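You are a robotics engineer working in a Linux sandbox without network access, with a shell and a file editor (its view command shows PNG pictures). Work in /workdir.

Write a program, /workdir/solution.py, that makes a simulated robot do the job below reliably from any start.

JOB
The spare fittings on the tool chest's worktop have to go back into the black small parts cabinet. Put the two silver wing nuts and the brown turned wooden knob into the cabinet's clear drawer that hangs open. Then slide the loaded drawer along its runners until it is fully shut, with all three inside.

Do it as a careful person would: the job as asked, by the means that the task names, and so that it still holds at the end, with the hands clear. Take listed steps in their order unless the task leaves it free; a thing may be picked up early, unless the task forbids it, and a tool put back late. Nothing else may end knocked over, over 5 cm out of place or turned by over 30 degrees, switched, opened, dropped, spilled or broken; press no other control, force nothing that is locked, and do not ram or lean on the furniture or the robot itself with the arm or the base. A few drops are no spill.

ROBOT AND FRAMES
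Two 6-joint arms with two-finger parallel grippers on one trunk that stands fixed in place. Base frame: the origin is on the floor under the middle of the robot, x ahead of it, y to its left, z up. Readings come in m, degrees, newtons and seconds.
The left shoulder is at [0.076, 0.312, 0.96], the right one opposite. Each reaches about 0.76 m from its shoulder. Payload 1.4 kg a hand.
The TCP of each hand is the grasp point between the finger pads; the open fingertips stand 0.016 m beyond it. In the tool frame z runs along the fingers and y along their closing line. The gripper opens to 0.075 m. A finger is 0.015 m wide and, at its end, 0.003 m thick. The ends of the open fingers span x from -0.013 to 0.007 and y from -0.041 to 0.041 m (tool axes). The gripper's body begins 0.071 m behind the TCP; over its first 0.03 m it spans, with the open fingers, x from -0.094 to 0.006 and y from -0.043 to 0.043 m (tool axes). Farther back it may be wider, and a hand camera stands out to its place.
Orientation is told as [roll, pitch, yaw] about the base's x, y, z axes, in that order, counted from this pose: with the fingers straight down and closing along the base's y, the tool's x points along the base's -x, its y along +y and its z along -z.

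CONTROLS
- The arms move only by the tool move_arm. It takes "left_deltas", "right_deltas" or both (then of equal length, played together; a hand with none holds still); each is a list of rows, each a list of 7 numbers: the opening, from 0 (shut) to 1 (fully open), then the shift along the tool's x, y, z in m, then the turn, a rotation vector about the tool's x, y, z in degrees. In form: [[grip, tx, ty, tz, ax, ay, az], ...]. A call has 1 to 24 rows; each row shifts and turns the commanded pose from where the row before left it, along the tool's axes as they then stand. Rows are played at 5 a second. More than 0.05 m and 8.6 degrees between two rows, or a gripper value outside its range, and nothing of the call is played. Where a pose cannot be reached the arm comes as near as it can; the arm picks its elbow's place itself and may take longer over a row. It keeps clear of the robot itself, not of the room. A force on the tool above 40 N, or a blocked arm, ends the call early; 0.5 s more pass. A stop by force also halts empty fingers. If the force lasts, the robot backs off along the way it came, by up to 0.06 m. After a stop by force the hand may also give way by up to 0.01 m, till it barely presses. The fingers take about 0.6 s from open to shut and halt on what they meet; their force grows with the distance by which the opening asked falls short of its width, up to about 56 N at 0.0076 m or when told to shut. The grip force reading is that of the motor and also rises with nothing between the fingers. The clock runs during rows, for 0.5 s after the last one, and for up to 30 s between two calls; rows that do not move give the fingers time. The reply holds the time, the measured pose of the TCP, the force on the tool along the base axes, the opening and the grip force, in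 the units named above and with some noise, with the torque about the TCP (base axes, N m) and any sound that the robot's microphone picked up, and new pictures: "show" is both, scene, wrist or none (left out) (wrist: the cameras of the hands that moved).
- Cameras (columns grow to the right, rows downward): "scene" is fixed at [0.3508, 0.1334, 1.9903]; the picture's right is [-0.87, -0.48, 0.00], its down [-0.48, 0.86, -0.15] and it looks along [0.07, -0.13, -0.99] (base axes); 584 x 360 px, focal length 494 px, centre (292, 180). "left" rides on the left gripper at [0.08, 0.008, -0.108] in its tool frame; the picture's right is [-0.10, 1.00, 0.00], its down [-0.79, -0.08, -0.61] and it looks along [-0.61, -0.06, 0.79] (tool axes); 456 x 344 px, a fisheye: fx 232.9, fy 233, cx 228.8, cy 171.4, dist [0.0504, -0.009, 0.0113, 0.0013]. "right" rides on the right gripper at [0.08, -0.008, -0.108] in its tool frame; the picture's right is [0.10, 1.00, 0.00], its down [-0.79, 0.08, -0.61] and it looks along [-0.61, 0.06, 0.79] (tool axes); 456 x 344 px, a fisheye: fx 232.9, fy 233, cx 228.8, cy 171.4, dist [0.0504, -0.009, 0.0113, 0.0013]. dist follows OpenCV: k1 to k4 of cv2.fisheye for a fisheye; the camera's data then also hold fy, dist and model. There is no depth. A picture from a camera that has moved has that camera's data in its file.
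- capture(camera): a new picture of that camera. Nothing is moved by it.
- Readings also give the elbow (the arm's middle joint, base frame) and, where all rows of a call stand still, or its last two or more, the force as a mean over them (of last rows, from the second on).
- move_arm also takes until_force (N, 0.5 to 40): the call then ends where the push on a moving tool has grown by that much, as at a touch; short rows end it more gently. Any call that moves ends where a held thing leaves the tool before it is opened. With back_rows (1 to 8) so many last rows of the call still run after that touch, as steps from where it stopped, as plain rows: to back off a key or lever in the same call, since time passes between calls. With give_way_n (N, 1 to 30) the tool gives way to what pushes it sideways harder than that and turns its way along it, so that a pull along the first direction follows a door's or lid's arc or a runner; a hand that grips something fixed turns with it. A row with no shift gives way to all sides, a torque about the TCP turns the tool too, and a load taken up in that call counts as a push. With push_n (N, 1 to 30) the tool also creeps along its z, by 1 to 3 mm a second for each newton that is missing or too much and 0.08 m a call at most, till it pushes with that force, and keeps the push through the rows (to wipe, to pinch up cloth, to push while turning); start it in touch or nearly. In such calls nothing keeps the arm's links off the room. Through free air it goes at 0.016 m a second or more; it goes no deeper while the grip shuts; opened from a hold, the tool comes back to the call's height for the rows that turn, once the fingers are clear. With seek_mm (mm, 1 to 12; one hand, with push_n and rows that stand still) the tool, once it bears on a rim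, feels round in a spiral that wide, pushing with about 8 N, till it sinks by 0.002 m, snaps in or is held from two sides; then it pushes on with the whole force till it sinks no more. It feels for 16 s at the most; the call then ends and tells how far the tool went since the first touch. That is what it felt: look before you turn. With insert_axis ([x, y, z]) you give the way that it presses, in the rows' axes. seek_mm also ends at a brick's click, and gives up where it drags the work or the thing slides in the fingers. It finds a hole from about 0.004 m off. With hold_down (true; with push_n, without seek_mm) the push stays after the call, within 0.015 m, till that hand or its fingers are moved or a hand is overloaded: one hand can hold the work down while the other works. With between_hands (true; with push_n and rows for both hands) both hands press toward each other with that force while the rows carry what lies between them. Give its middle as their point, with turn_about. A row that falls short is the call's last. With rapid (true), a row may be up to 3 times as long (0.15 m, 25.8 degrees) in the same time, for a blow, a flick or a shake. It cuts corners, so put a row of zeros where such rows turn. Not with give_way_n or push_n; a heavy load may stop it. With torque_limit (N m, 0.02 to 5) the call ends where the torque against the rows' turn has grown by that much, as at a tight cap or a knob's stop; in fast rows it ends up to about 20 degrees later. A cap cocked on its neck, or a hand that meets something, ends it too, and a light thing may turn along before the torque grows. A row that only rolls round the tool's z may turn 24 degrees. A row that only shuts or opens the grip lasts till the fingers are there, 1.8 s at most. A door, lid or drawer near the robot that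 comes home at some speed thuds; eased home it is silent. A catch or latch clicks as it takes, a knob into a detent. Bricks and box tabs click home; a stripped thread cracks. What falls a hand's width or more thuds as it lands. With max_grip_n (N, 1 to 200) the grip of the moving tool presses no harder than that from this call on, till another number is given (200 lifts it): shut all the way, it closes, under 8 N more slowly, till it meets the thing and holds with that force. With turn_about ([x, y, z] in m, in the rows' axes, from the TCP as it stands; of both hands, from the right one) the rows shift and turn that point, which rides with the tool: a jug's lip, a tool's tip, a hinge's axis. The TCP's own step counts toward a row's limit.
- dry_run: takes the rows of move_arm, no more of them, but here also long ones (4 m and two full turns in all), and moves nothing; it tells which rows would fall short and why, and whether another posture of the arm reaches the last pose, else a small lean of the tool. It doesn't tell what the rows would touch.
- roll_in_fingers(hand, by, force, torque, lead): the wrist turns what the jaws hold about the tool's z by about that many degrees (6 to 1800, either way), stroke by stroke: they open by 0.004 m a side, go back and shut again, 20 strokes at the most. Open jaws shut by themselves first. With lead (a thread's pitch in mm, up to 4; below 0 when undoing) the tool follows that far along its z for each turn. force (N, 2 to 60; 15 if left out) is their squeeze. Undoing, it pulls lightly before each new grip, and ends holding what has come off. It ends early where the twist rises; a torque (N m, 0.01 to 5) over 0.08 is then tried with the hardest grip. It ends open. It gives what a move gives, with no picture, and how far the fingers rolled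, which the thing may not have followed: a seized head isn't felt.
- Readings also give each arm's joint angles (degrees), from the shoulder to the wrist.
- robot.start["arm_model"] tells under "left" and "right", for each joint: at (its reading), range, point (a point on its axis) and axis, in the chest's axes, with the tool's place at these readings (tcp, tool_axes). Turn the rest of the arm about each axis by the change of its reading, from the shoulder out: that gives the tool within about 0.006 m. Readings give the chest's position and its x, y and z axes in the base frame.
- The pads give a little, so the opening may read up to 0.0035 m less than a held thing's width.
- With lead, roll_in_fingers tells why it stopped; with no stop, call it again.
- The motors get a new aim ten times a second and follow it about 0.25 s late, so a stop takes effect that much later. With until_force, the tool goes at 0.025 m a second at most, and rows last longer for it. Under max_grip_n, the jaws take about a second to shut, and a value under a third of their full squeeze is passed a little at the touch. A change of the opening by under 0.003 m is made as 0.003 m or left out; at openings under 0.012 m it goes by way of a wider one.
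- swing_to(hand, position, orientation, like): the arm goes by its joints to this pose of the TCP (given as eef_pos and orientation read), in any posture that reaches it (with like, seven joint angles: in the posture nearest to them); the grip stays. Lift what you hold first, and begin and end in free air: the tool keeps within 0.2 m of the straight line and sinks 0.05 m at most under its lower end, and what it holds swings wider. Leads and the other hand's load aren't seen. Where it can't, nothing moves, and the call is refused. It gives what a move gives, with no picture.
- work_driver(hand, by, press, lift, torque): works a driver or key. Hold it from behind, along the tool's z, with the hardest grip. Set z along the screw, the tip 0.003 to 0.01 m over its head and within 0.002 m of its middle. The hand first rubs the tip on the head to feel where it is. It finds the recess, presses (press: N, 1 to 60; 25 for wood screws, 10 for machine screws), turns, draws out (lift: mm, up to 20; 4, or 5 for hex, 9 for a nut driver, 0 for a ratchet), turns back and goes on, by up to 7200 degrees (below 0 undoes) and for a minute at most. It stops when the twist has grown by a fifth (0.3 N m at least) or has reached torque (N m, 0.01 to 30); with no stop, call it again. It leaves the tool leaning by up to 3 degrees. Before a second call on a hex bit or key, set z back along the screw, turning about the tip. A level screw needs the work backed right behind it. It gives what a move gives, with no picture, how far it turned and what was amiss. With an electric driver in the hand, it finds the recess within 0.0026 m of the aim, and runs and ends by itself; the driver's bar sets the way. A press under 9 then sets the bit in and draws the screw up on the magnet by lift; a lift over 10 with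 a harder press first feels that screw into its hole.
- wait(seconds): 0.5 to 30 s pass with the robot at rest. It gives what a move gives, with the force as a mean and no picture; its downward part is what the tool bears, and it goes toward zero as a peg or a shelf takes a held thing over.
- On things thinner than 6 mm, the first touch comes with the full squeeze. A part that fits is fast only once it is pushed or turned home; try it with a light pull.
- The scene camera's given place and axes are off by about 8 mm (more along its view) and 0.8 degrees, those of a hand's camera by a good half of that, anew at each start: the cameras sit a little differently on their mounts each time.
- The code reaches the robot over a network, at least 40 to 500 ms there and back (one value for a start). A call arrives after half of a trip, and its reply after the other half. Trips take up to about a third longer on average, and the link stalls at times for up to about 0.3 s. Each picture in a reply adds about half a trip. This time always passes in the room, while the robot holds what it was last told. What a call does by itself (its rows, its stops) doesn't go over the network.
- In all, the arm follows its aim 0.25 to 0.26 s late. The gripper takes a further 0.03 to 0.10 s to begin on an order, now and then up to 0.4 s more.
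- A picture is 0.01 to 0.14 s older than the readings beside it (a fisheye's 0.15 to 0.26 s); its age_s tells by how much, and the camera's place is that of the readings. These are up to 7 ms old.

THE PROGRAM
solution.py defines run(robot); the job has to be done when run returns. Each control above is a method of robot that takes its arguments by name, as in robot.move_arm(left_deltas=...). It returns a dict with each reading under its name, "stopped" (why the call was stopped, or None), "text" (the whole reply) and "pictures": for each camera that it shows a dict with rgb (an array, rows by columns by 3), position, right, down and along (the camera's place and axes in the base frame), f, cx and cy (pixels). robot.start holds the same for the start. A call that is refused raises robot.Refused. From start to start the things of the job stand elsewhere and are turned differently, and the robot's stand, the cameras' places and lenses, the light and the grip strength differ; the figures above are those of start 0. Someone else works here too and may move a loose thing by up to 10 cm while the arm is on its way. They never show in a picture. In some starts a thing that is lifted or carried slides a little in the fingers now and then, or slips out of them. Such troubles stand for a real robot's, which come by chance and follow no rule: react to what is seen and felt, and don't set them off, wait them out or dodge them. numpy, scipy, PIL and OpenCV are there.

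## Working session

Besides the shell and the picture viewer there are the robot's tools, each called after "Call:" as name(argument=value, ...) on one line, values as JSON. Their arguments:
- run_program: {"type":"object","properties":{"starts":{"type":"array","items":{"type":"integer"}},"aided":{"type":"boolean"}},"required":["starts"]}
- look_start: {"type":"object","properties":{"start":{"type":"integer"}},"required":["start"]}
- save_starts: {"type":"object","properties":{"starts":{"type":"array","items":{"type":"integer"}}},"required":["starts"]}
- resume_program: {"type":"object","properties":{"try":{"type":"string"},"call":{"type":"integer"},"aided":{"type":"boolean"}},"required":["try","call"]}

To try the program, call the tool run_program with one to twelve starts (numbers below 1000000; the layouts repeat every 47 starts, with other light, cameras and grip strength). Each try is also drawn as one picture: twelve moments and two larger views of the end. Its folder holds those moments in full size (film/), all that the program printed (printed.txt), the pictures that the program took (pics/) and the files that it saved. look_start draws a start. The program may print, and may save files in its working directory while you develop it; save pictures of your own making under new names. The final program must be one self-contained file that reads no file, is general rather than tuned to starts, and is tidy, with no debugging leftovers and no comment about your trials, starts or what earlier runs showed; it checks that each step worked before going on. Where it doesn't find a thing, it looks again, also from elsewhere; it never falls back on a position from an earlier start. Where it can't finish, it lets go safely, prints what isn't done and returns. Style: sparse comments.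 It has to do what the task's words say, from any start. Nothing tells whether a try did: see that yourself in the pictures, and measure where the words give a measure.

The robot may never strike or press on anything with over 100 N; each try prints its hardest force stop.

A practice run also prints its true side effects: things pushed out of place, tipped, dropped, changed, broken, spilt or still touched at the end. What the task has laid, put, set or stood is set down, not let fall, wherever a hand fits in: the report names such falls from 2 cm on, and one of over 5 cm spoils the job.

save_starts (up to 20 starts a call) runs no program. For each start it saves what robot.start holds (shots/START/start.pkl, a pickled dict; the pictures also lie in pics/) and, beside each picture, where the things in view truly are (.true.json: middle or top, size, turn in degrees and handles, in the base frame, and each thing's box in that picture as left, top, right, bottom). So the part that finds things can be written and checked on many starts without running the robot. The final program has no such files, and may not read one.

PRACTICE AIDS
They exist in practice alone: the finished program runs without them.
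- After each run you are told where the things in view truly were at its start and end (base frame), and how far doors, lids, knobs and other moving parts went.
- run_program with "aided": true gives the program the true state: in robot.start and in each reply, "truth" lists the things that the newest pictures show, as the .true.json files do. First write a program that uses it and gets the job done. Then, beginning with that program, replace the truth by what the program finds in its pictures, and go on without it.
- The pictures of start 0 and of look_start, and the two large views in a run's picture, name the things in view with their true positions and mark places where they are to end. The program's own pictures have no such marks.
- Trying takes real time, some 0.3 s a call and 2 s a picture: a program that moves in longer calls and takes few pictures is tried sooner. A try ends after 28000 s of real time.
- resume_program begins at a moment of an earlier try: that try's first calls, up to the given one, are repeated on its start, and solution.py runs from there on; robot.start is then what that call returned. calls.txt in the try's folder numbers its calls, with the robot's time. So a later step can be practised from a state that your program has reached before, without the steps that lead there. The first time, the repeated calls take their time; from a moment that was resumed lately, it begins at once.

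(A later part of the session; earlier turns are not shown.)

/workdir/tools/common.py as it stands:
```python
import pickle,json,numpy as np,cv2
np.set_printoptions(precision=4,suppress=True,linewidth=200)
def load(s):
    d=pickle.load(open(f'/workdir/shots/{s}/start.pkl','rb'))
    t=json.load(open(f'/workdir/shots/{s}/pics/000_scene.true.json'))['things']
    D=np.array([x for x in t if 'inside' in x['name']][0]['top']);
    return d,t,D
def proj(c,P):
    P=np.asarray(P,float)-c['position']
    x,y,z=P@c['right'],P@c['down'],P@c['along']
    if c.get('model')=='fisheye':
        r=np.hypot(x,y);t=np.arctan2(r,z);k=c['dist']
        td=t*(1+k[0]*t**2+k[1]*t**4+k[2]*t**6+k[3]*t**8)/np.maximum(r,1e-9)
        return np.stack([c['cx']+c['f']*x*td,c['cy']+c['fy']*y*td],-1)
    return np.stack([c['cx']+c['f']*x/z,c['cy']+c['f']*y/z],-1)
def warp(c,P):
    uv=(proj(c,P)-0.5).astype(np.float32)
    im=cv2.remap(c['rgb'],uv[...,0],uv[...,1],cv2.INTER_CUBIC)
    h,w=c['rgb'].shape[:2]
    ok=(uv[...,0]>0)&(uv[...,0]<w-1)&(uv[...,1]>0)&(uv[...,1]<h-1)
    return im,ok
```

View /workdir/v/a.png

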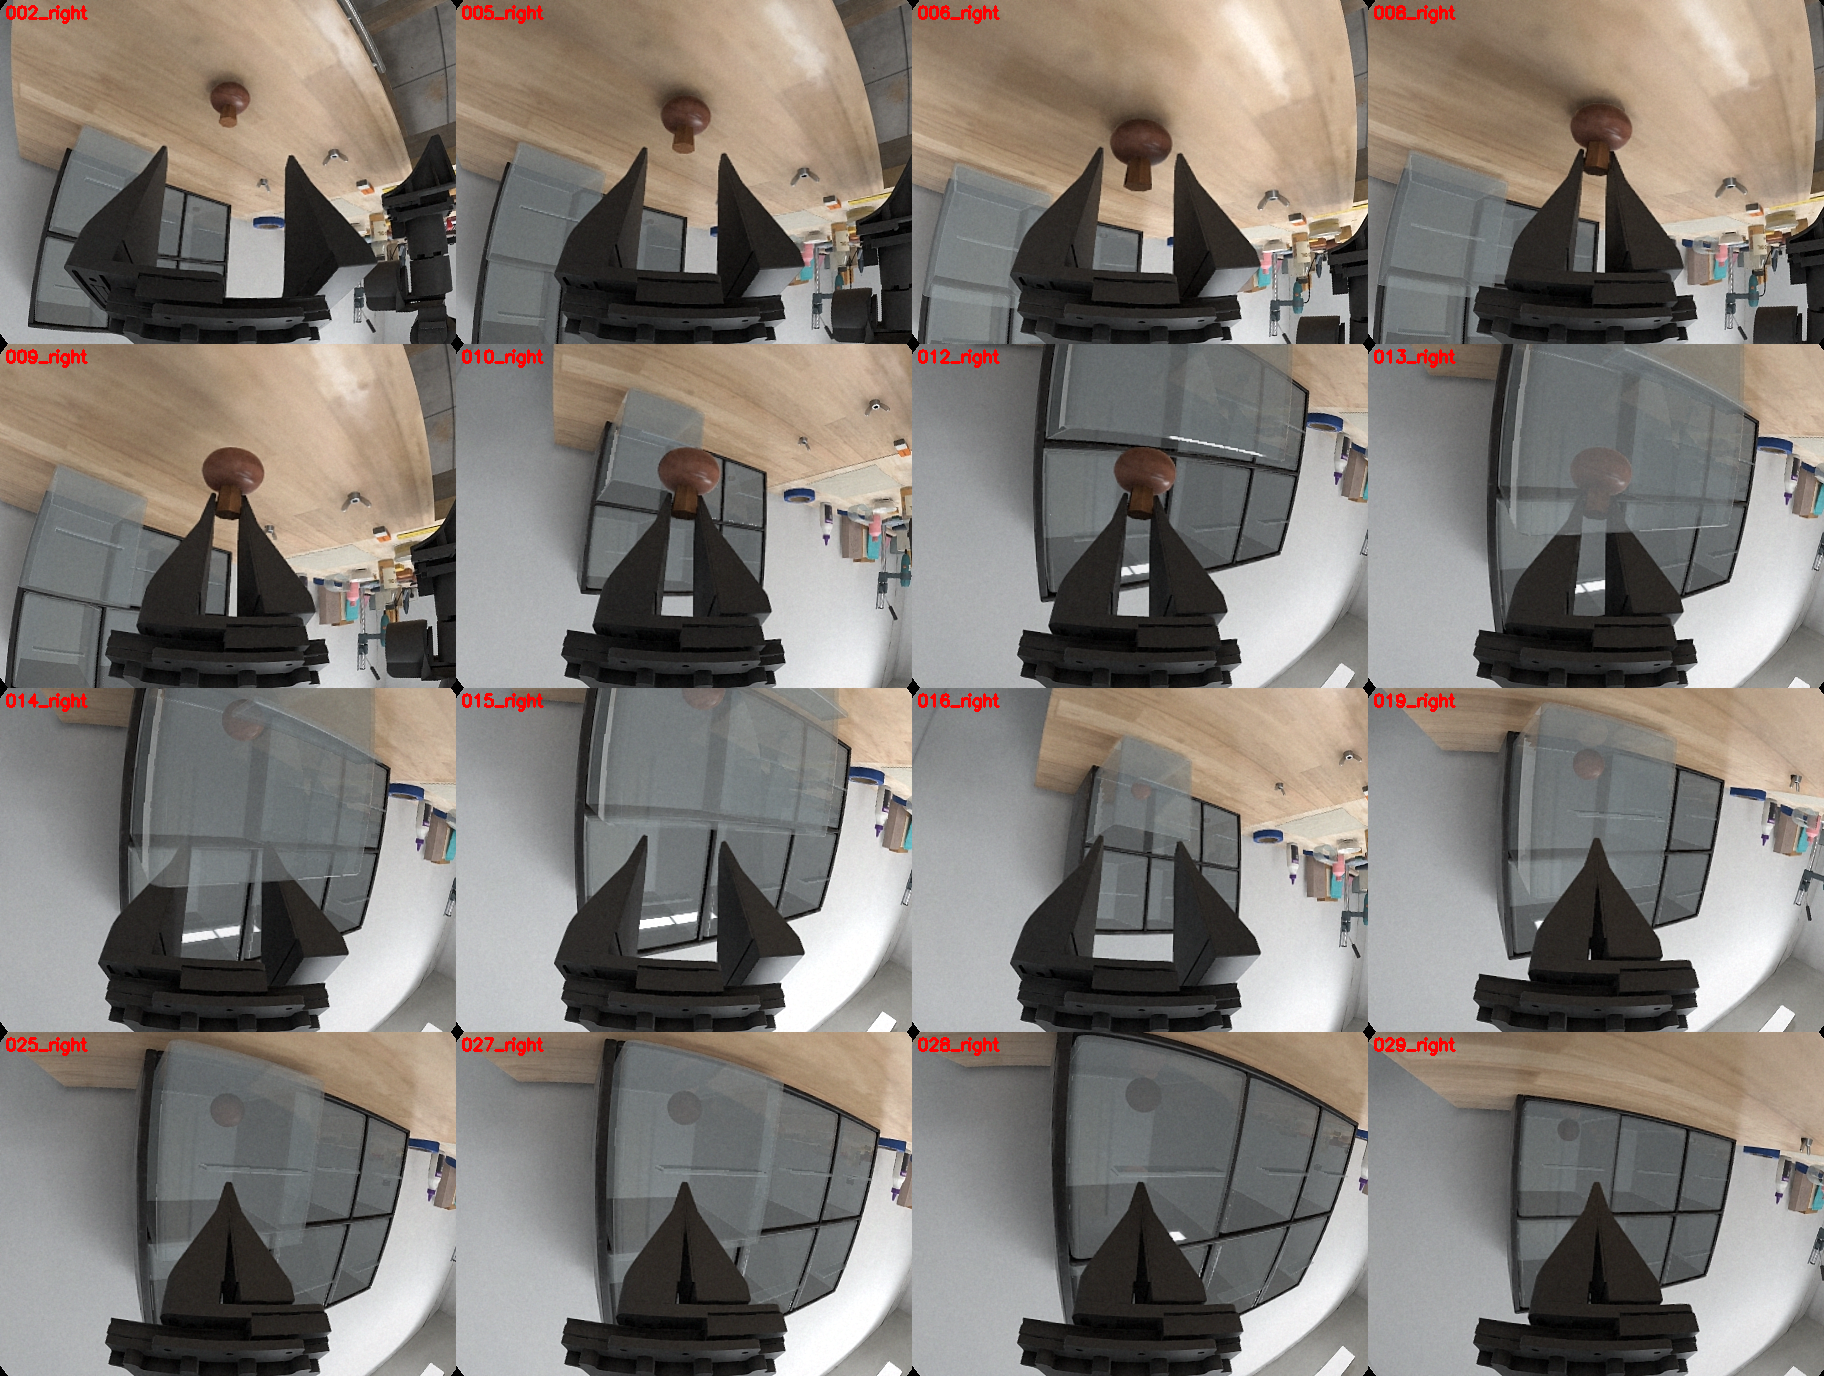

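```bash
cd /workdir; mkdir -p src; cat > src/a_base.py <<'E'
"""Puts two wing nuts and a wooden knob into the open drawer of a parts cabinet and shuts it."""
import itertools

import cv2
import numpy as np
from scipy import ndimage
from scipy.spatial.transform import Rotation

X, Y, Z = np.eye(3)
FINGERS_DOWN = np.diag([-1.0, 1.0, -1.0])


def turn(vector):
    """Rotation matrices of rotation vectors in degrees."""
    return Rotation.from_rotvec(vector, degrees=True).as_matrix()


def turn_of(matrix):
    return Rotation.from_matrix(matrix).as_rotvec(degrees=True)


def unit(v):
    return v / np.maximum(np.linalg.norm(v, axis=-1, keepdims=True), 1e-12)


def norm(v):
    return np.linalg.norm(v, axis=-1)


def dot(a, b):
    return np.sum(a * b, axis=-1)


E
cat > src/b_camera.py <<'E'
class View:
    """A picture with the place and axes (right, down, along) of its camera."""

    def __init__(self, picture):
        self.rgb = picture["rgb"]
        self.place = np.array(picture["position"], float)
        axes = np.column_stack([picture[k] for k in ("right", "down", "along")])
        self.axes = Rotation.from_matrix(axes).as_matrix()
        self.focal = np.array([picture["f"], picture.get("fy", picture["f"])])
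        self.centre = np.array([picture["cx"], picture["cy"]]) - 0.5
        self.dist = picture["dist"] if picture.get("model") == "fisheye" else None
        self.hidden = np.zeros(self.rgb.shape[:2], bool)
        logs = np.log(self.rgb.astype(np.float32) + 12)
        self.light = logs.mean(axis=2)
        self.warmth = cv2.GaussianBlur(logs[..., 0] - logs[..., 2], (0, 0), 0.8)

    def _bent(self, angle):
        return angle * np.polyval([*self.dist[::-1], 1.0], angle**2)

    def pixels(self, points):
        local = (points - self.place) @ self.axes
        if self.dist is None:
            return self.centre + self.focal * local[..., :2] / np.maximum(local[..., 2:], 1e-3)
        angle = np.arctan2(norm(local[..., :2]), local[..., 2])
        return self.centre + self.focal * unit(local[..., :2]) * self._bent(angle)[..., None]

    def rays(self, pixels):
        flat = (pixels - self.centre) / self.focal
        if self.dist is None:
            angle = np.arctan(norm(flat))
        else:
            table = np.linspace(0, 1.5, 300)
            angle = np.interp(norm(flat), self._bent(table), table)
        local = np.concatenate([unit(flat) * np.sin(angle)[..., None], np.cos(angle)[..., None]], -1)
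        return local @ self.axes.T

    def on_level(self, pixels, height):
        rays = self.rays(np.asarray(pixels, float))
        return self.place + rays * ((height - self.place[2]) / np.minimum(rays[..., 2:], -1e-3))

    def shows(self, pixels, border=2):
        size = np.array(self.hidden.shape[::-1]) - 1
        u, v = np.moveaxis(np.clip(np.rint(pixels), 0, size).astype(int), -1, 0)
        return np.all((pixels >= border) & (pixels <= size - border), axis=-1) & ~self.hidden[v, u]

    def moved(self, change, pivot):
        """The view with its camera shifted by change[:3] and turned by change[3:] about pivot."""
        view = object.__new__(View)
        rotation = turn(change[3:])
        view.__dict__.update(self.__dict__, axes=rotation @ self.axes,
                             place=pivot + rotation @ (self.place - pivot) + change[:3])
        return view


def sample(image, pixels):
    flat = np.reshape(pixels, (-1, 2))
    values = ndimage.map_coordinates(image, flat.T[::-1], order=1, mode="nearest")
    return values.reshape(np.shape(pixels)[:-1])


class Edges:
    """Points on straight edges, each with the side that is lighter or, if warm, more wood-coloured."""

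    def __init__(self, lines, spacing):
        rows = []
        for start, end, side, warm in lines:
            start, end = np.array(start, float), np.array(end, float)
            count = max(1, round(norm(end - start) / spacing))
            for share in (np.arange(count) + 0.5) / count:
                rows.append([*(start + share * (end - start)), *unit(end - start), *side, warm])
        rows = np.array(rows)
        self.points, self.along, self.side = rows[:, :3], rows[:, 3:6], rows[:, 6:9]
        self.warm = rows[:, 9] > 0

    def placed(self, origin, axes, keep=slice(None)):
        edges = object.__new__(Edges)
        edges.points = origin + self.points[keep] @ axes.T
        edges.along, edges.side = self.along[keep] @ axes.T, self.side[keep] @ axes.T
        edges.warm = self.warm[keep]
        return edges

    def project(self, view):
        pixels = view.pixels(self.points)
        along = unit(view.pixels(self.points + 1e-3 * self.along) - pixels)
        normal = np.stack([-along[:, 1], along[:, 0]], -1)
        side = view.pixels(self.points + 1e-3 * self.side) - pixels
        return pixels, normal * np.sign(dot(normal, side))[:, None]

    def steps(self, view, pixels, normal, offsets):
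        """How strongly (0 to 1) the picture steps the right way at offsets across each edge."""
        spots = pixels[:, None] + offsets[:, None] * normal[:, None]
        rise = np.empty(spots.shape[:2])
        for rows, image, gain in ((~self.warm, view.light, 1.0), (self.warm, view.warmth, 2.5)):
            half = 0.9 * normal[rows, None]
            rise[rows] = gain * (sample(image, spots[rows] + half) - sample(image, spots[rows] - half))
        rise = np.maximum(rise, 0) * view.shows(spots)
        return rise / (rise + 0.25)


def best_guess(table, offsets, slopes, spread, rng):
    """The change, in units of spread, that lays most edge points on steps of the table."""
    rows = np.arange(len(table))[:, None]
    step = offsets[1] - offsets[0]
    slopes = slopes * spread
    guesses = np.vstack([np.zeros(len(spread)), rng.normal(size=(5000, len(spread)))])
    for slack in (3.0, 2.0, 1.3, 0.8, 0.5):
        wide = ndimage.maximum_filter1d(table, 2 * int(slack / step) + 1, axis=1)
        wide = ndimage.gaussian_filter1d(wide, slack / step / 2, axis=1)
        columns = np.clip(np.rint((slopes @ guesses.T - offsets[0]) / step), 0, len(offsets) - 1)
        scores = wide[rows, columns.astype(int)].sum(axis=0) - 0.7 * dot(guesses, guesses)
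        best = guesses[np.argsort(-scores)[:15]]
        near = np.linalg.inv(slopes.T @ slopes / len(table) / (0.45 * slack) ** 2 + 2 * np.eye(len(spread)))
        jitter = rng.normal(size=(15, 100, len(spread))) @ np.linalg.cholesky(near).T
        guesses = np.vstack([best, (best[:, None] + jitter).reshape(-1, len(spread))])
    return best[0]


def align(view, edges, pivot, spread, guess=None):
    """The camera's shift and turn that lays the edges on the picture, and how many points agree."""
    spread = np.array(spread, float)
    guess = np.zeros(6) if guess is None else guess
    change, agree = guess.copy(), np.zeros(len(edges.points), bool)
    for reach in (None, 4.0, 3.0, 2.0, 2.0):
        now = view.moved(change, pivot)
        pixels, normal = edges.project(now)
        slopes = np.stack([dot(view.moved(change + 1e-3 * d, pivot).pixels(edges.points) - pixels, normal)
                           for d in np.diag(spread)], -1) / (1e-3 * spread)
        if reach is None:
            offsets = np.arange(-45, 45.1, 0.5)
            shown = view.shows(pixels, -20)
            if shown.sum() < 10:
                break
            table = edges.steps(now, pixels, normal, offsets)
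            change += spread * best_guess(table[shown], offsets, slopes[shown], spread,
                                          np.random.default_rng(0))
            continue
        offsets = np.arange(-reach, reach + 0.01, 0.2)
        table = edges.steps(now, pixels, normal, offsets)
        peak = table.argmax(axis=1)
        strength = table.max(axis=1) * ((peak > 0) & (peak < len(offsets) - 1))
        step = np.zeros(6)
        for _ in range(6):
            miss = offsets[peak] - slopes @ step
            weight = 0.5 * strength**2 / (1 + (miss / (0.3 * reach)) ** 2) ** 2
            step = np.linalg.solve(slopes.T @ (weight[:, None] * slopes) + np.diag(spread**-2),
                                   slopes.T @ (weight * offsets[peak]) - (change - guess) / spread**2)
        change += step
        agree = (strength > 0.3) & (np.abs(miss) < 1.0)
    return change, agree


E
cat > src/c_furniture.py <<'E'
# The furniture's frame: origin on the worktop under the middle of the cabinet's front,
# x into the cabinet. Lengths in m.
TOP = 0.87
WORKTOP = (-0.418, 0.166, -0.3, 0.3)
CABINET_DEPTH, CABINET_HALF, CABINET_HEIGHT = 0.16, 0.198, 0.302
COLUMNS, ROWS = (-0.129, 0.0, 0.129), (0.010, 0.156)
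DRAWER_HALF, DRAWER_HEIGHT, DRAWER_TRAVEL = 0.0595, 0.136, 0.125


def furniture_edges(cell=None):
    near, far, right, left = WORKTOP
    half, high, deep = CABINET_HALF, CABINET_HEIGHT, CABINET_DEPTH
    lines = [((near, right, 0), (near, left, 0), X, 1),
             ((near, right, 0), (0.1, right, 0), Y, 1),
             ((near, left, 0), (0.0, left, 0), -Y, 1),
             ((0, -half, 0), (0, half, 0), -X, 0)]
    for y, z in itertools.product(COLUMNS, ROWS):
        if (y, z) != cell:
            a, b, top = y - DRAWER_HALF, y + DRAWER_HALF, z + DRAWER_HEIGHT
            lines += [((0, a, z), (0, b, z), Z, 0), ((0, a, top), (0, b, top), -Z, 0),
                      ((0, a, z), (0, a, top), Y, 0), ((0, b, z), (0, b, top), -Y, 0)]
    return lines


E
cat > tools/fitdims.py <<'E'
import sys;sys.path.insert(0,'tools')
from common import load
import pickle
exec(''.join(open(f'src/{n}.py').read() for n in ('a_base','b_camera','c_furniture')))
np.set_printoptions(precision=4,suppress=True,linewidth=200)
import time
def draw(view,edges,agree,sc=2):
    im=cv2.resize(view.rgb[:,:,::-1],None,fx=sc,fy=sc,interpolation=cv2.INTER_CUBIC)
    for p,a in zip(view.pixels(edges.points),agree):
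        if np.abs(p).max()<2000: cv2.circle(im,tuple(int(v) for v in np.rint((p+0.5)*sc-0.5)),1,(0,255,0) if a else (0,0,255),-1)
    return im
if __name__=='__main__':
    E0=Edges(furniture_edges((-0.129,0.010)),0.014)
    ims=[]
    for run,D in (('005_start1',(0.717,-0.009)),('006_start3',(0.717,-0.009))):
        O=np.array([D[0]+0.051,D[1]+0.129,TOP]);E=E0.placed(O,np.eye(3))
        for tag,side,cp,cR,r in pickle.load(open(f'runs/{run}/log.pkl','rb')):
            if side in r['pictures'] and tag!='view':
                v=View(r['pictures'][side]);tcp=np.array(r[side+'_eef_pos']);t=time.time()
                ch,ag=align(v,E,tcp,[.006]*3+[2.5]*3)
                print(tag,np.round(ch[:3]*1000,1),np.round(ch[3:],1),ag.sum(),round(time.time()-t,2))
                ims.append(draw(v.moved(ch,tcp),E,ag,1.3))
    ims=[ims[i] for i in (0,2,3,5,7,10,11,16,22)]
    cv2.imwrite('v/a.png',np.vstack([np.hstack(ims[i:i+3]) for i in (0,3,6)]))
E
python3 tools/fitdims.py
```

```text
look [-0.6  1.1 -1.9] [-2.1  1.6  0.8] 108 0.09
look [-2.3  1.7 -1.4] [-2.4  1.7  0.9] 110 0.05
look [ 2.9 -2.5 -1. ] [-2.1  2.5  0.5] 92 0.04
look [-3.7 -3.3 -7.4] [-2.5  1.9  0.6] 132 0.06
shut [ 2.4 -3.3  2.9] [-1.1  0.8  1.7] 32 0.03
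pre [ 1.8  2.  -2.6] [-1.8  0.4 -0.2] 152 0.06
pre2 [ 0.  -1.6 -2.1] [-2.1  0.4  0.1] 78 0.05
at [ 0.5 -1.3 -2.9] [-1.9  0.7  0.2] 64 0.05
shut [ 0.7 -0.4 -2.4] [-1.8  0.6  0.1] 84 0.05
lift [ 0.2 -0.7 -2.3] [-1.9  0.5  0.3] 90 0.05
high [-0.4  2.4 -2.6] [-1.1  1.1  0. ] 118 0.05
over [ 2.   4.9 -3.3] [-1.4  1.2 -0.3] 97 0.04
in [ 3.6  7.6 -2.9] [-1.3  1.1 -0.3] 102 0.05
open [ 1.6  4.  -5. ] [-1.2  1.  -0.3] 80 0.05
over [ 1.4  4.6 -6.5] [-1.1  1.3 -0.4] 104 0.04
high [ 0.   1.6 -1.8] [-1.2  0.9 -0.5] 169 0.05
front [ 0.5  1.4 -5.4] [-1.   0.8 -0.9] 128 0.05
push [-0.5  3.5 -5.4] [-0.9  1.1 -0.5] 122 0.05
push [ 0.5  3.7 -5.9] [-1.   0.9 -0.3] 132 0.04
push [ 0.4  4.6 -5.8] [-0.9  1.  -0.5] 126 0.04
push [ 0.3  3.9 -6.4] [-0.9  1.  -0.4] 120 0.04
push [-0.   4.2 -6.4] [-0.8  1.1 -0.5] 114 0.05
push [ 0.2  4.  -6.6] [-0.9  1.2 -0.4] 108 0.05
push [ 0.6  4.6 -5.9] [-0.9  1.7 -0.4] 116 0.04
front [-1.8  1.9 -4.5] [-0.9  1.4 -1. ] 142 0.05
```

View /workdir/v/a.png

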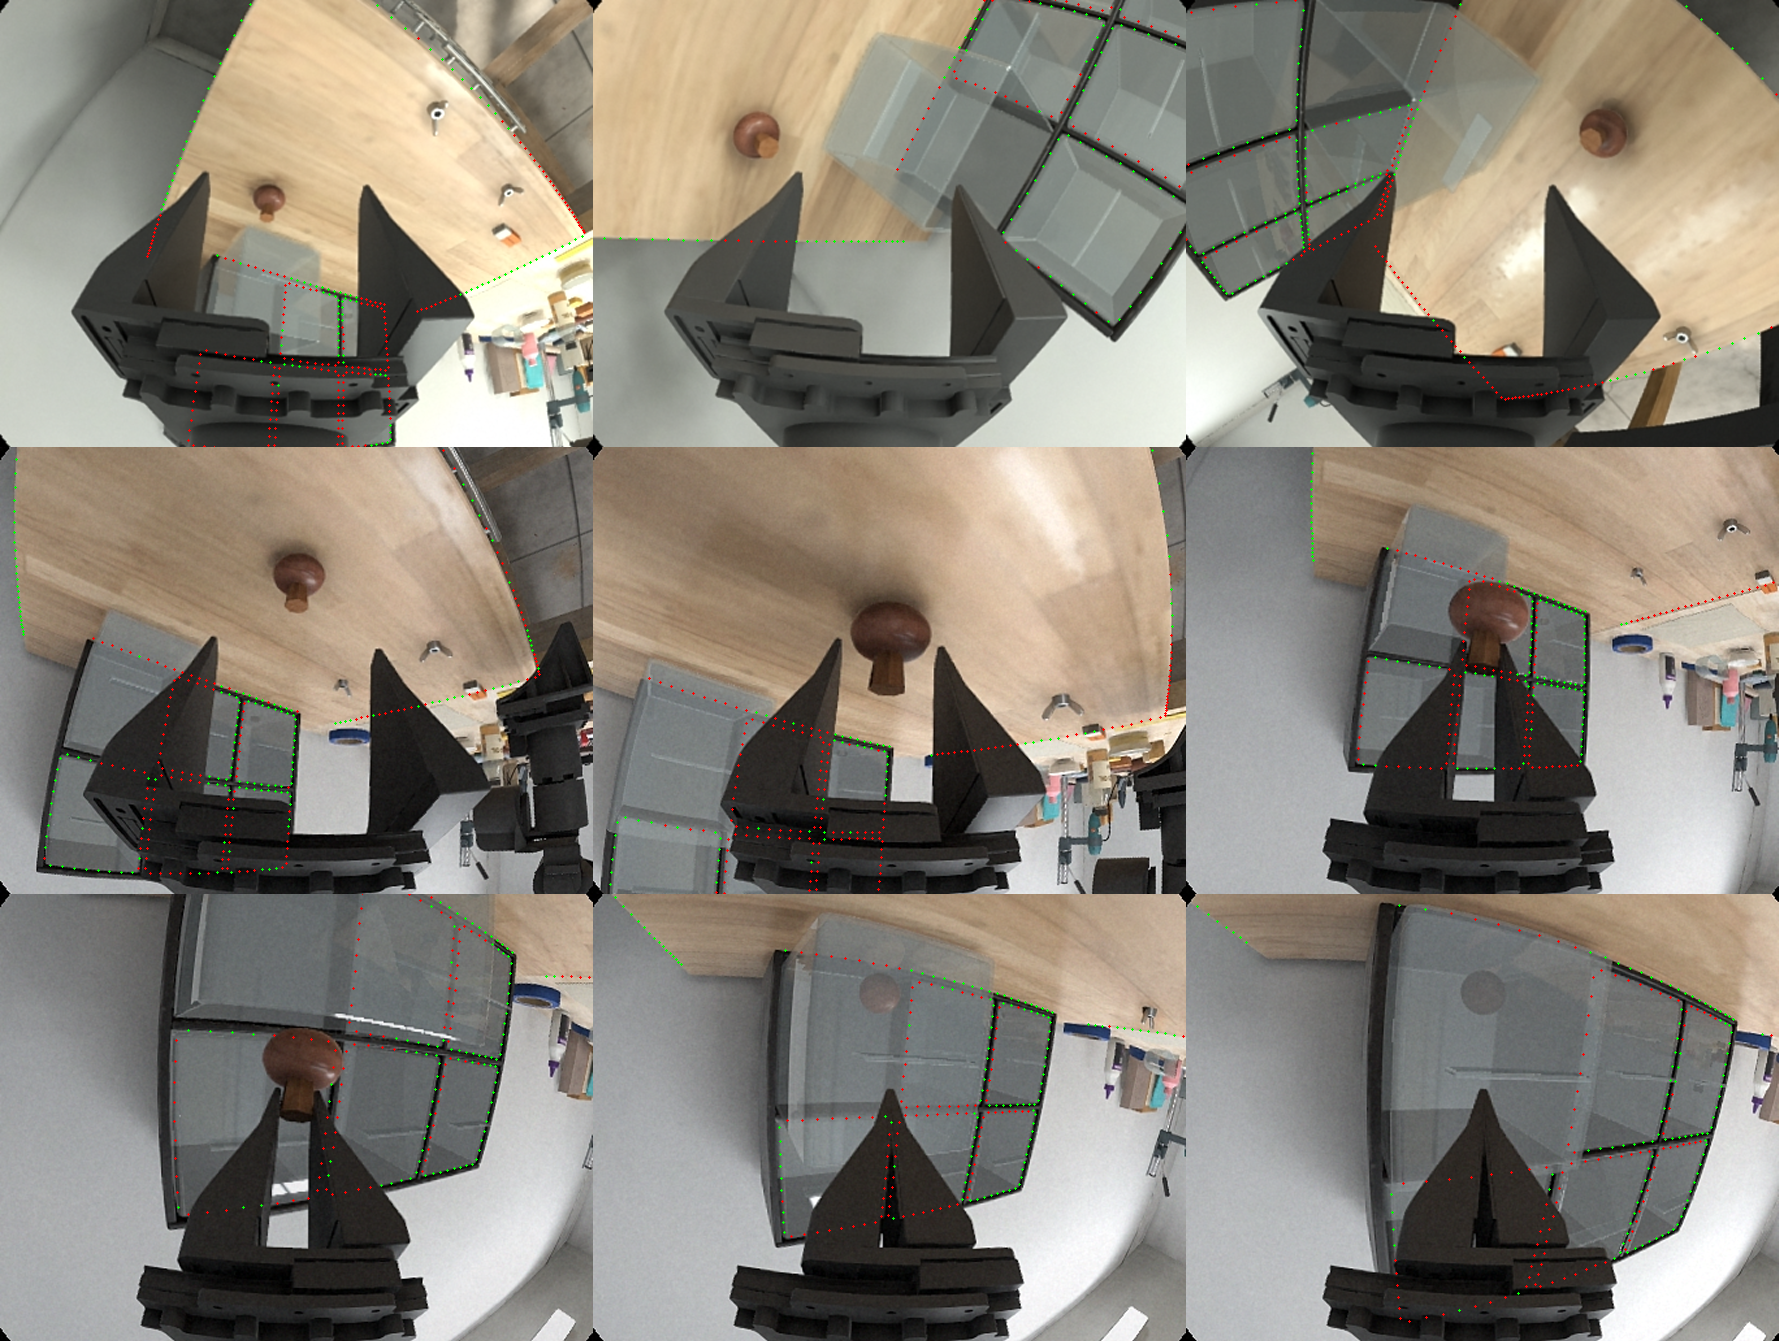

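```bash
cd /workdir; cat > tools/fing.py <<'E'
import sys;sys.path.insert(0,'tools')
from fitdims import *
def rpy2R(o): return Rotation.from_euler('xyz',o,degrees=True).as_matrix()@FINGERS_DOWN
def toolview(r,side):
    v=View(r['pictures'][side]);p=np.array(r[side+'_eef_pos']);R=rpy2R(r[side+'_orientation'])
    v.place=R.T@(v.place-p);v.axes=R.T@v.axes;return v
def lines(m,gap):
    xi0,xi1,xi2,t0,t1,t2,zt,z1,xo=m
    L=[]
    for s in (1,-1):
        g=gap/2
        inner=[(xi0,s*g,zt),(xi1,s*g,0.0),(xi2,s*g,-0.02)]
        outer=[(xo,s*(g+t0),zt),(xo,s*(g+t1),z1),(xo,s*(g+t2),-0.04)]
        L+=[(a,b,-s*Y,0) for a,b in zip(inner,inner[1:])]+[(a,b,s*Y,0) for a,b in zip(outer,outer[1:])]
        L+=[((xo,s*(g+0.0003),zt),(xo,s*(g+t0-0.0003),zt),Z,0)]*3
    return L
m0=np.array([-0.009,-0.024,-0.048,0.003,0.009,0.022,0.016,-0.008,0.006])
if __name__=='__main__':
    ims=[]
    for s,side in [(0,'right'),(1,'left'),(2,'right'),(5,'left')]:
        d,t,D=load(s);v=toolview(d,side);E=Edges(lines(m0,d[side+'_finger_gap']),0.002)
        ch,ag=align(v,E,v.place,[.005]*3+[.5]*3);print(v.place,ch,ag.mean())
        ims.append(draw(v.moved(ch,v.place),E,ag,2.6)[280:800,130:1030])
    cv2.imwrite('v/a.png',np.vstack([np.hstack(ims[:2]),np.hstack(ims[2:])]))
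E
python3 tools/fing.py
```

```text
[ 0.0796 -0.0077 -0.1074] [-0.002  -0.0023  0.0047  0.0732  0.0646  0.0466] 0.635593220338983
[ 0.0801  0.007  -0.1079] [ 0.0028 -0.0002  0.0072 -0.0292  0.124   0.0192] 0.6440677966101694
[ 0.0795 -0.0081 -0.1076] [ 0.0037  0.0012  0.0032  0.0111  0.1299 -0.038 ] 0.5423728813559322
[ 0.0791  0.009  -0.1075] [-0.0006 -0.0025  0.0014  0.0859 -0.046   0.0128] 0.4491525423728814
```

View /workdir/v/a.png

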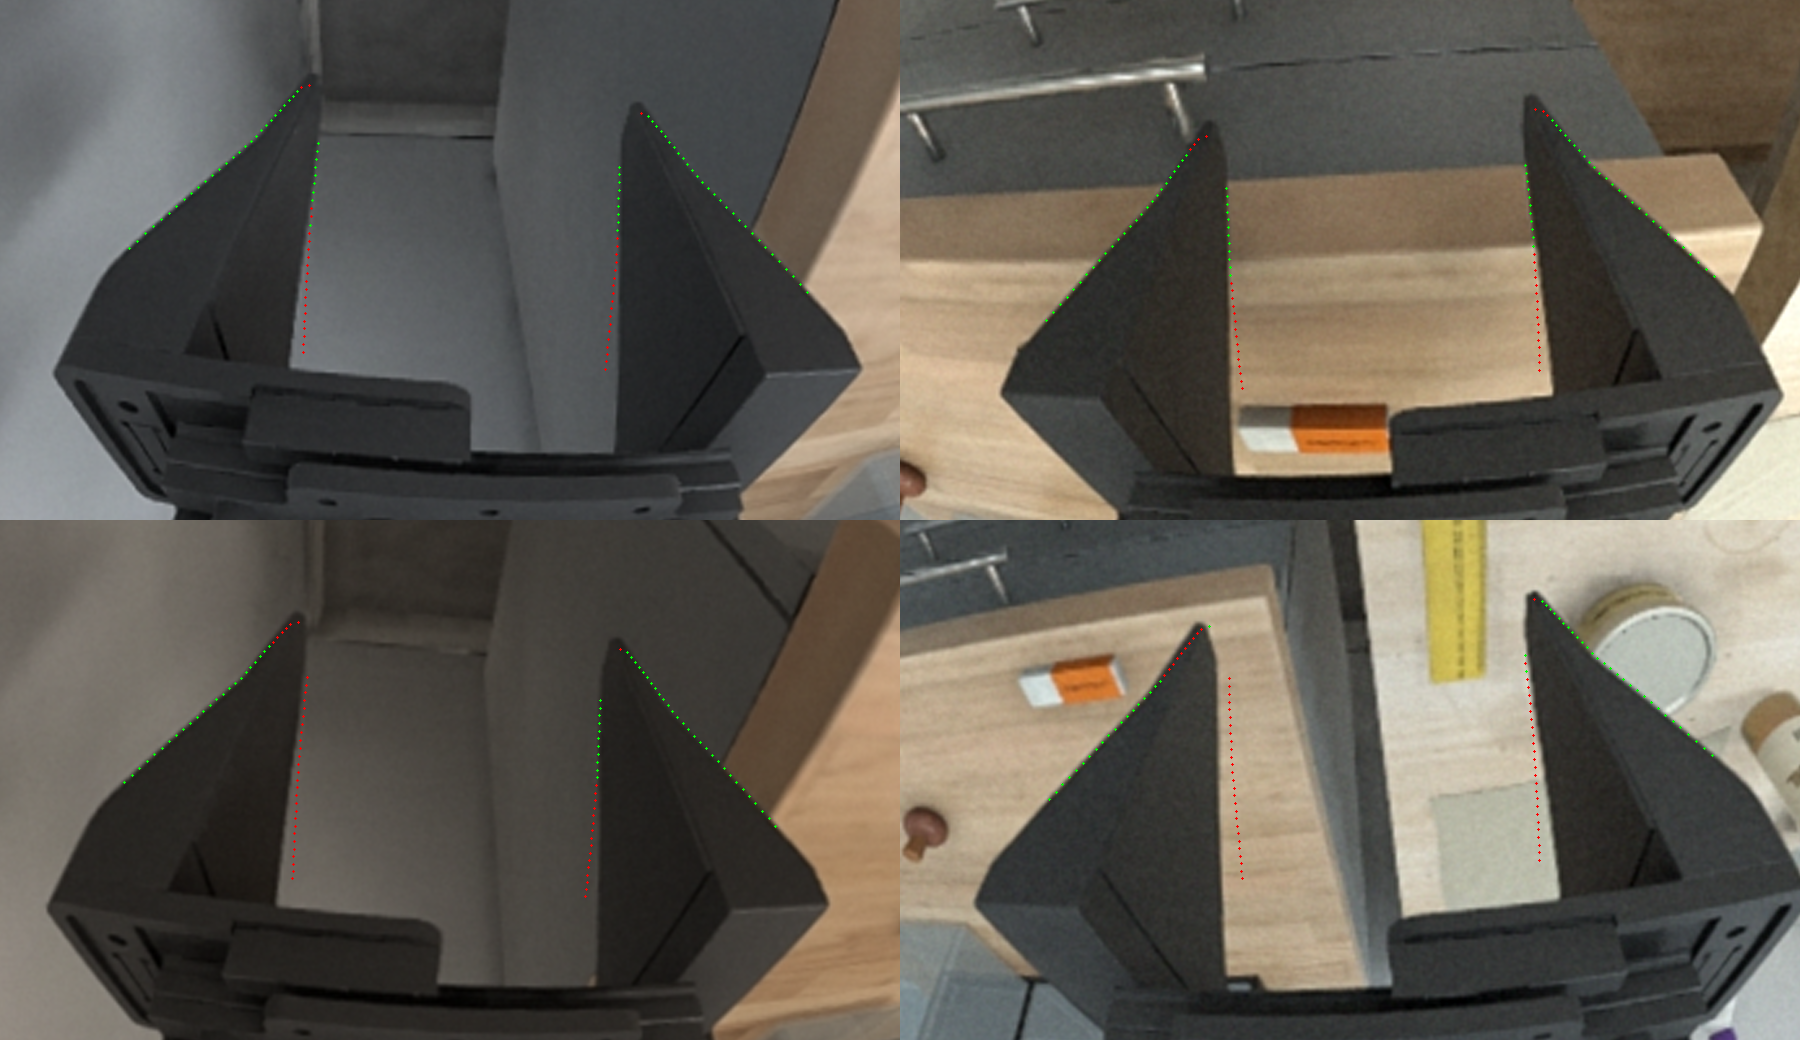

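```bash
cd /workdir; cat > tools/bundle.py <<'E'
import sys;sys.path.insert(0,'tools')
from fing import *
def fixed_edges(L,L0,spacing):
    rows=[]
    for (a,b,side,w),(a0,b0,_,_) in zip(L,L0):
        a,b=np.array(a,float),np.array(b,float);n=max(1,round(norm(np.array(b0,float)-np.array(a0,float))/spacing))
        for s in (np.arange(n)+.5)/n: rows.append([*(a+s*(b-a)),*unit(b-a),*side,w])
    rows=np.array(rows);e=object.__new__(Edges);e.points,e.along,e.side,e.warm=rows[:,:3],rows[:,3:6],rows[:,6:9],rows[:,9]>0
    return e
def bundle(items,m0,ms,iters=6,reach=(5,4,3,2.5,2,2,2,2,2,2)):
    # item: view, pivot, spread, fn(m)->Edges, extra(viewmoved)->residual vector or None
    m=m0.copy();chs=[None]*len(items)
    for it in range(iters):
        H=np.diag(ms**-2.);g=-(m-m0)/ms**2;ags=[];st=[]
        for k,(v,pv,sp,fn) in enumerate(items):
            sp=np.array(sp);E=fn(m);ch,ag=align(v,E,pv,sp);chs[k]=ch;ags.append(ag)
            now=v.moved(ch,pv);px,n=E.project(now)
            Jc=np.stack([dot(v.moved(ch+1e-3*d,pv).pixels(E.points)-px,n) for d in np.diag(sp)],-1)/(1e-3*sp)
            Jm=np.stack([dot(now.pixels(fn(m+1e-5*d).points)-px,n) for d in np.eye(len(m))],-1)/1e-5
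            R=reach[it];off=np.arange(-R,R+.01,0.1);T=E.steps(now,px,n,off);pk=T.argmax(1);s=T.max(1)*((pk>0)&(pk<len(off)-1));miss=off[pk]
            w=0.5*s**2/(1+(miss/(0.5*R))**2)**2
            A=Jc.T@(w[:,None]*Jc)+np.diag(sp**-2);B=Jc.T@(w[:,None]*Jm);a=Jc.T@(w*miss)-ch/sp**2
            H+=Jm.T@(w[:,None]*Jm)-B.T@np.linalg.solve(A,B);g+=Jm.T@(w*miss)-B.T@np.linalg.solve(A,a)
        m=m+np.linalg.solve(H,g);print(it,m*1000,np.mean([a.mean() for a in ags]))
    print('sd',np.sqrt(np.diag(np.linalg.inv(H)))*1000)
    return m,np.array(chs),ags
def flines(m,gap):
    x0,z0,y0,yi1,yi2,yi3,t0,t1,t2,t3,z1,xi1=m
    L=[]
    for s in (1,-1):
        g=gap/2
        inner=[(x0,s*(g+y0),z0),(xi1,s*(g+yi1),z0),(-0.024,s*(g+yi2),0.0),(-0.040,s*(g+yi3),-0.015)]
        outer=[(x0,s*(g+t0),z0),(x0,s*(g+t1),z1),(x0,s*(g+t2),-0.025),(x0,s*(g+t3),-0.04)]
        L+=[(a,b,-s*Y,0) for a,b in zip(inner,inner[1:])]+[(a,b,s*Y,0) for a,b in zip(outer,outer[1:])]
        L+=[((x0,s*(g+0.0007),z0),(x0,s*(g+t0-0.0007),z0),Z,0)]*3
    return L
if __name__=='__main__':
    f0=np.array([0.007,0.016,0,0,0.0005,0.002,0.003,0.009,0.016,0.022,-0.008,-0.007])
    items=[];pl=[]
    for s in range(60):
        d,t,D=load(s)
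        for side in('left','right'):
            v=toolview(d,side);gap=d[side+'_finger_gap'];pl.append(v.place*[1,1 if side=='left' else -1,1])
            items.append((v,v.place,[.0035]*3+[.4]*3,lambda m,gap=gap:fixed_edges(flines(m,gap),flines(f0,gap),0.002)))
    print(np.mean(pl,0),np.std(pl,0))
    m,chs,ags=bundle(items,f0,np.array([.001,.001,.0003,.001,.002,.003,.001,.003,.003,.003,.005,.003]),7)
    print(chs.mean(0),chs.std(0),np.round([a.mean() for a in ags],2))
    ims=[draw(items[k][0].moved(chs[k],items[k][1]),items[k][3](m),ags[k],2.6)[280:800,130:1030] for k in (1,2,5,10)]
    cv2.imwrite('v/a.png',np.vstack([np.hstack(ims[:2]),np.hstack(ims[2:])]))
E
python3 tools/bundle.py
```

```text
[ 0.0797  0.0078 -0.1075] [0.0006 0.0007 0.0003]
0 [  4.9065  16.2272   0.0038   0.9926   1.179    2.6039   2.8995   8.0248  14.329   20.6399  -9.8987 -10.35  ] 0.6361559139784947
1 [ 4.7106 16.9122  0.1703  0.8064  1.173   2.7316  3.0719  7.961  14.2488 20.5283 -9.8972 -8.656 ] 0.8939516129032259
2 [ 4.6865 16.9677  0.2956  0.6194  1.175   2.7503  3.0763  7.9583 14.23   20.5145 -9.9509 -7.5258] 0.9267473118279571
3 [  4.7298  16.903    0.3448   0.5386   1.1836   2.7654   3.0594   7.9442  14.188   20.4672 -10.0383  -7.0787] 0.9270161290322582
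4 [  4.8083  16.7865   0.34     0.4908   1.1949   2.7774   3.0346   7.9103  14.1213  20.3943 -10.1283  -6.8485] 0.9264112903225806
5 [  4.8048  16.7868   0.3555   0.4868   1.2001   2.7813   3.0382   7.918   14.1274  20.398  -10.1469  -6.7862] 0.926478494623656
6 [  4.8037  16.7791   0.3639   0.4833   1.2044   2.7869   3.0461   7.922   14.1306  20.4031 -10.1444  -6.7357] 0.9270161290322582
sd [0.3471 0.4485 0.1532 0.1646 0.0919 0.0998 0.167  0.2098 0.2958 0.2994 0.567  0.6286]
[-0.0002  0.0002  0.0003 -0.0226  0.0008  0.0042] [0.0039 0.0027 0.0033 0.1327 0.0805 0.1094] [1.   0.97 0.99 1.   0.98 1.   0.98 0.97 1.   1.   1.   0.93 1.   0.93 0.95 0.28 1.   0.9  0.6  0.98 1.   0.98 0.66 0.97 0.65 0.88 1.   0.96 0.99 0.63 0.75 0.74 1.   0.48 1.   1.   0.98 1.   0.98
 0.99 1.   0.72 1.   0.98 0.95 0.94 0.98 0.89 1.   0.98 0.94 0.99 0.99 1.   1.   0.98 1.   1.   0.27 1.   0.98 1.   0.99 0.98 1.   0.97 0.99 0.71 1.   1.   0.82 1.   1.   1.   0.91 1.   0.98 1.
 0.99 1.   1.   1.   1.   1.   0.99 0.99 0.71 0.99 0.98 0.98 1.   1.   1.   1.   1.   0.34 0.98 1.   1.   1.   0.99 1.   0.57 0.51 1.   0.8  0.98 1.   1.   0.95 0.85 0.99 1.   0.98 1.   0.69 1.
 1.   0.87 1.  ]
```

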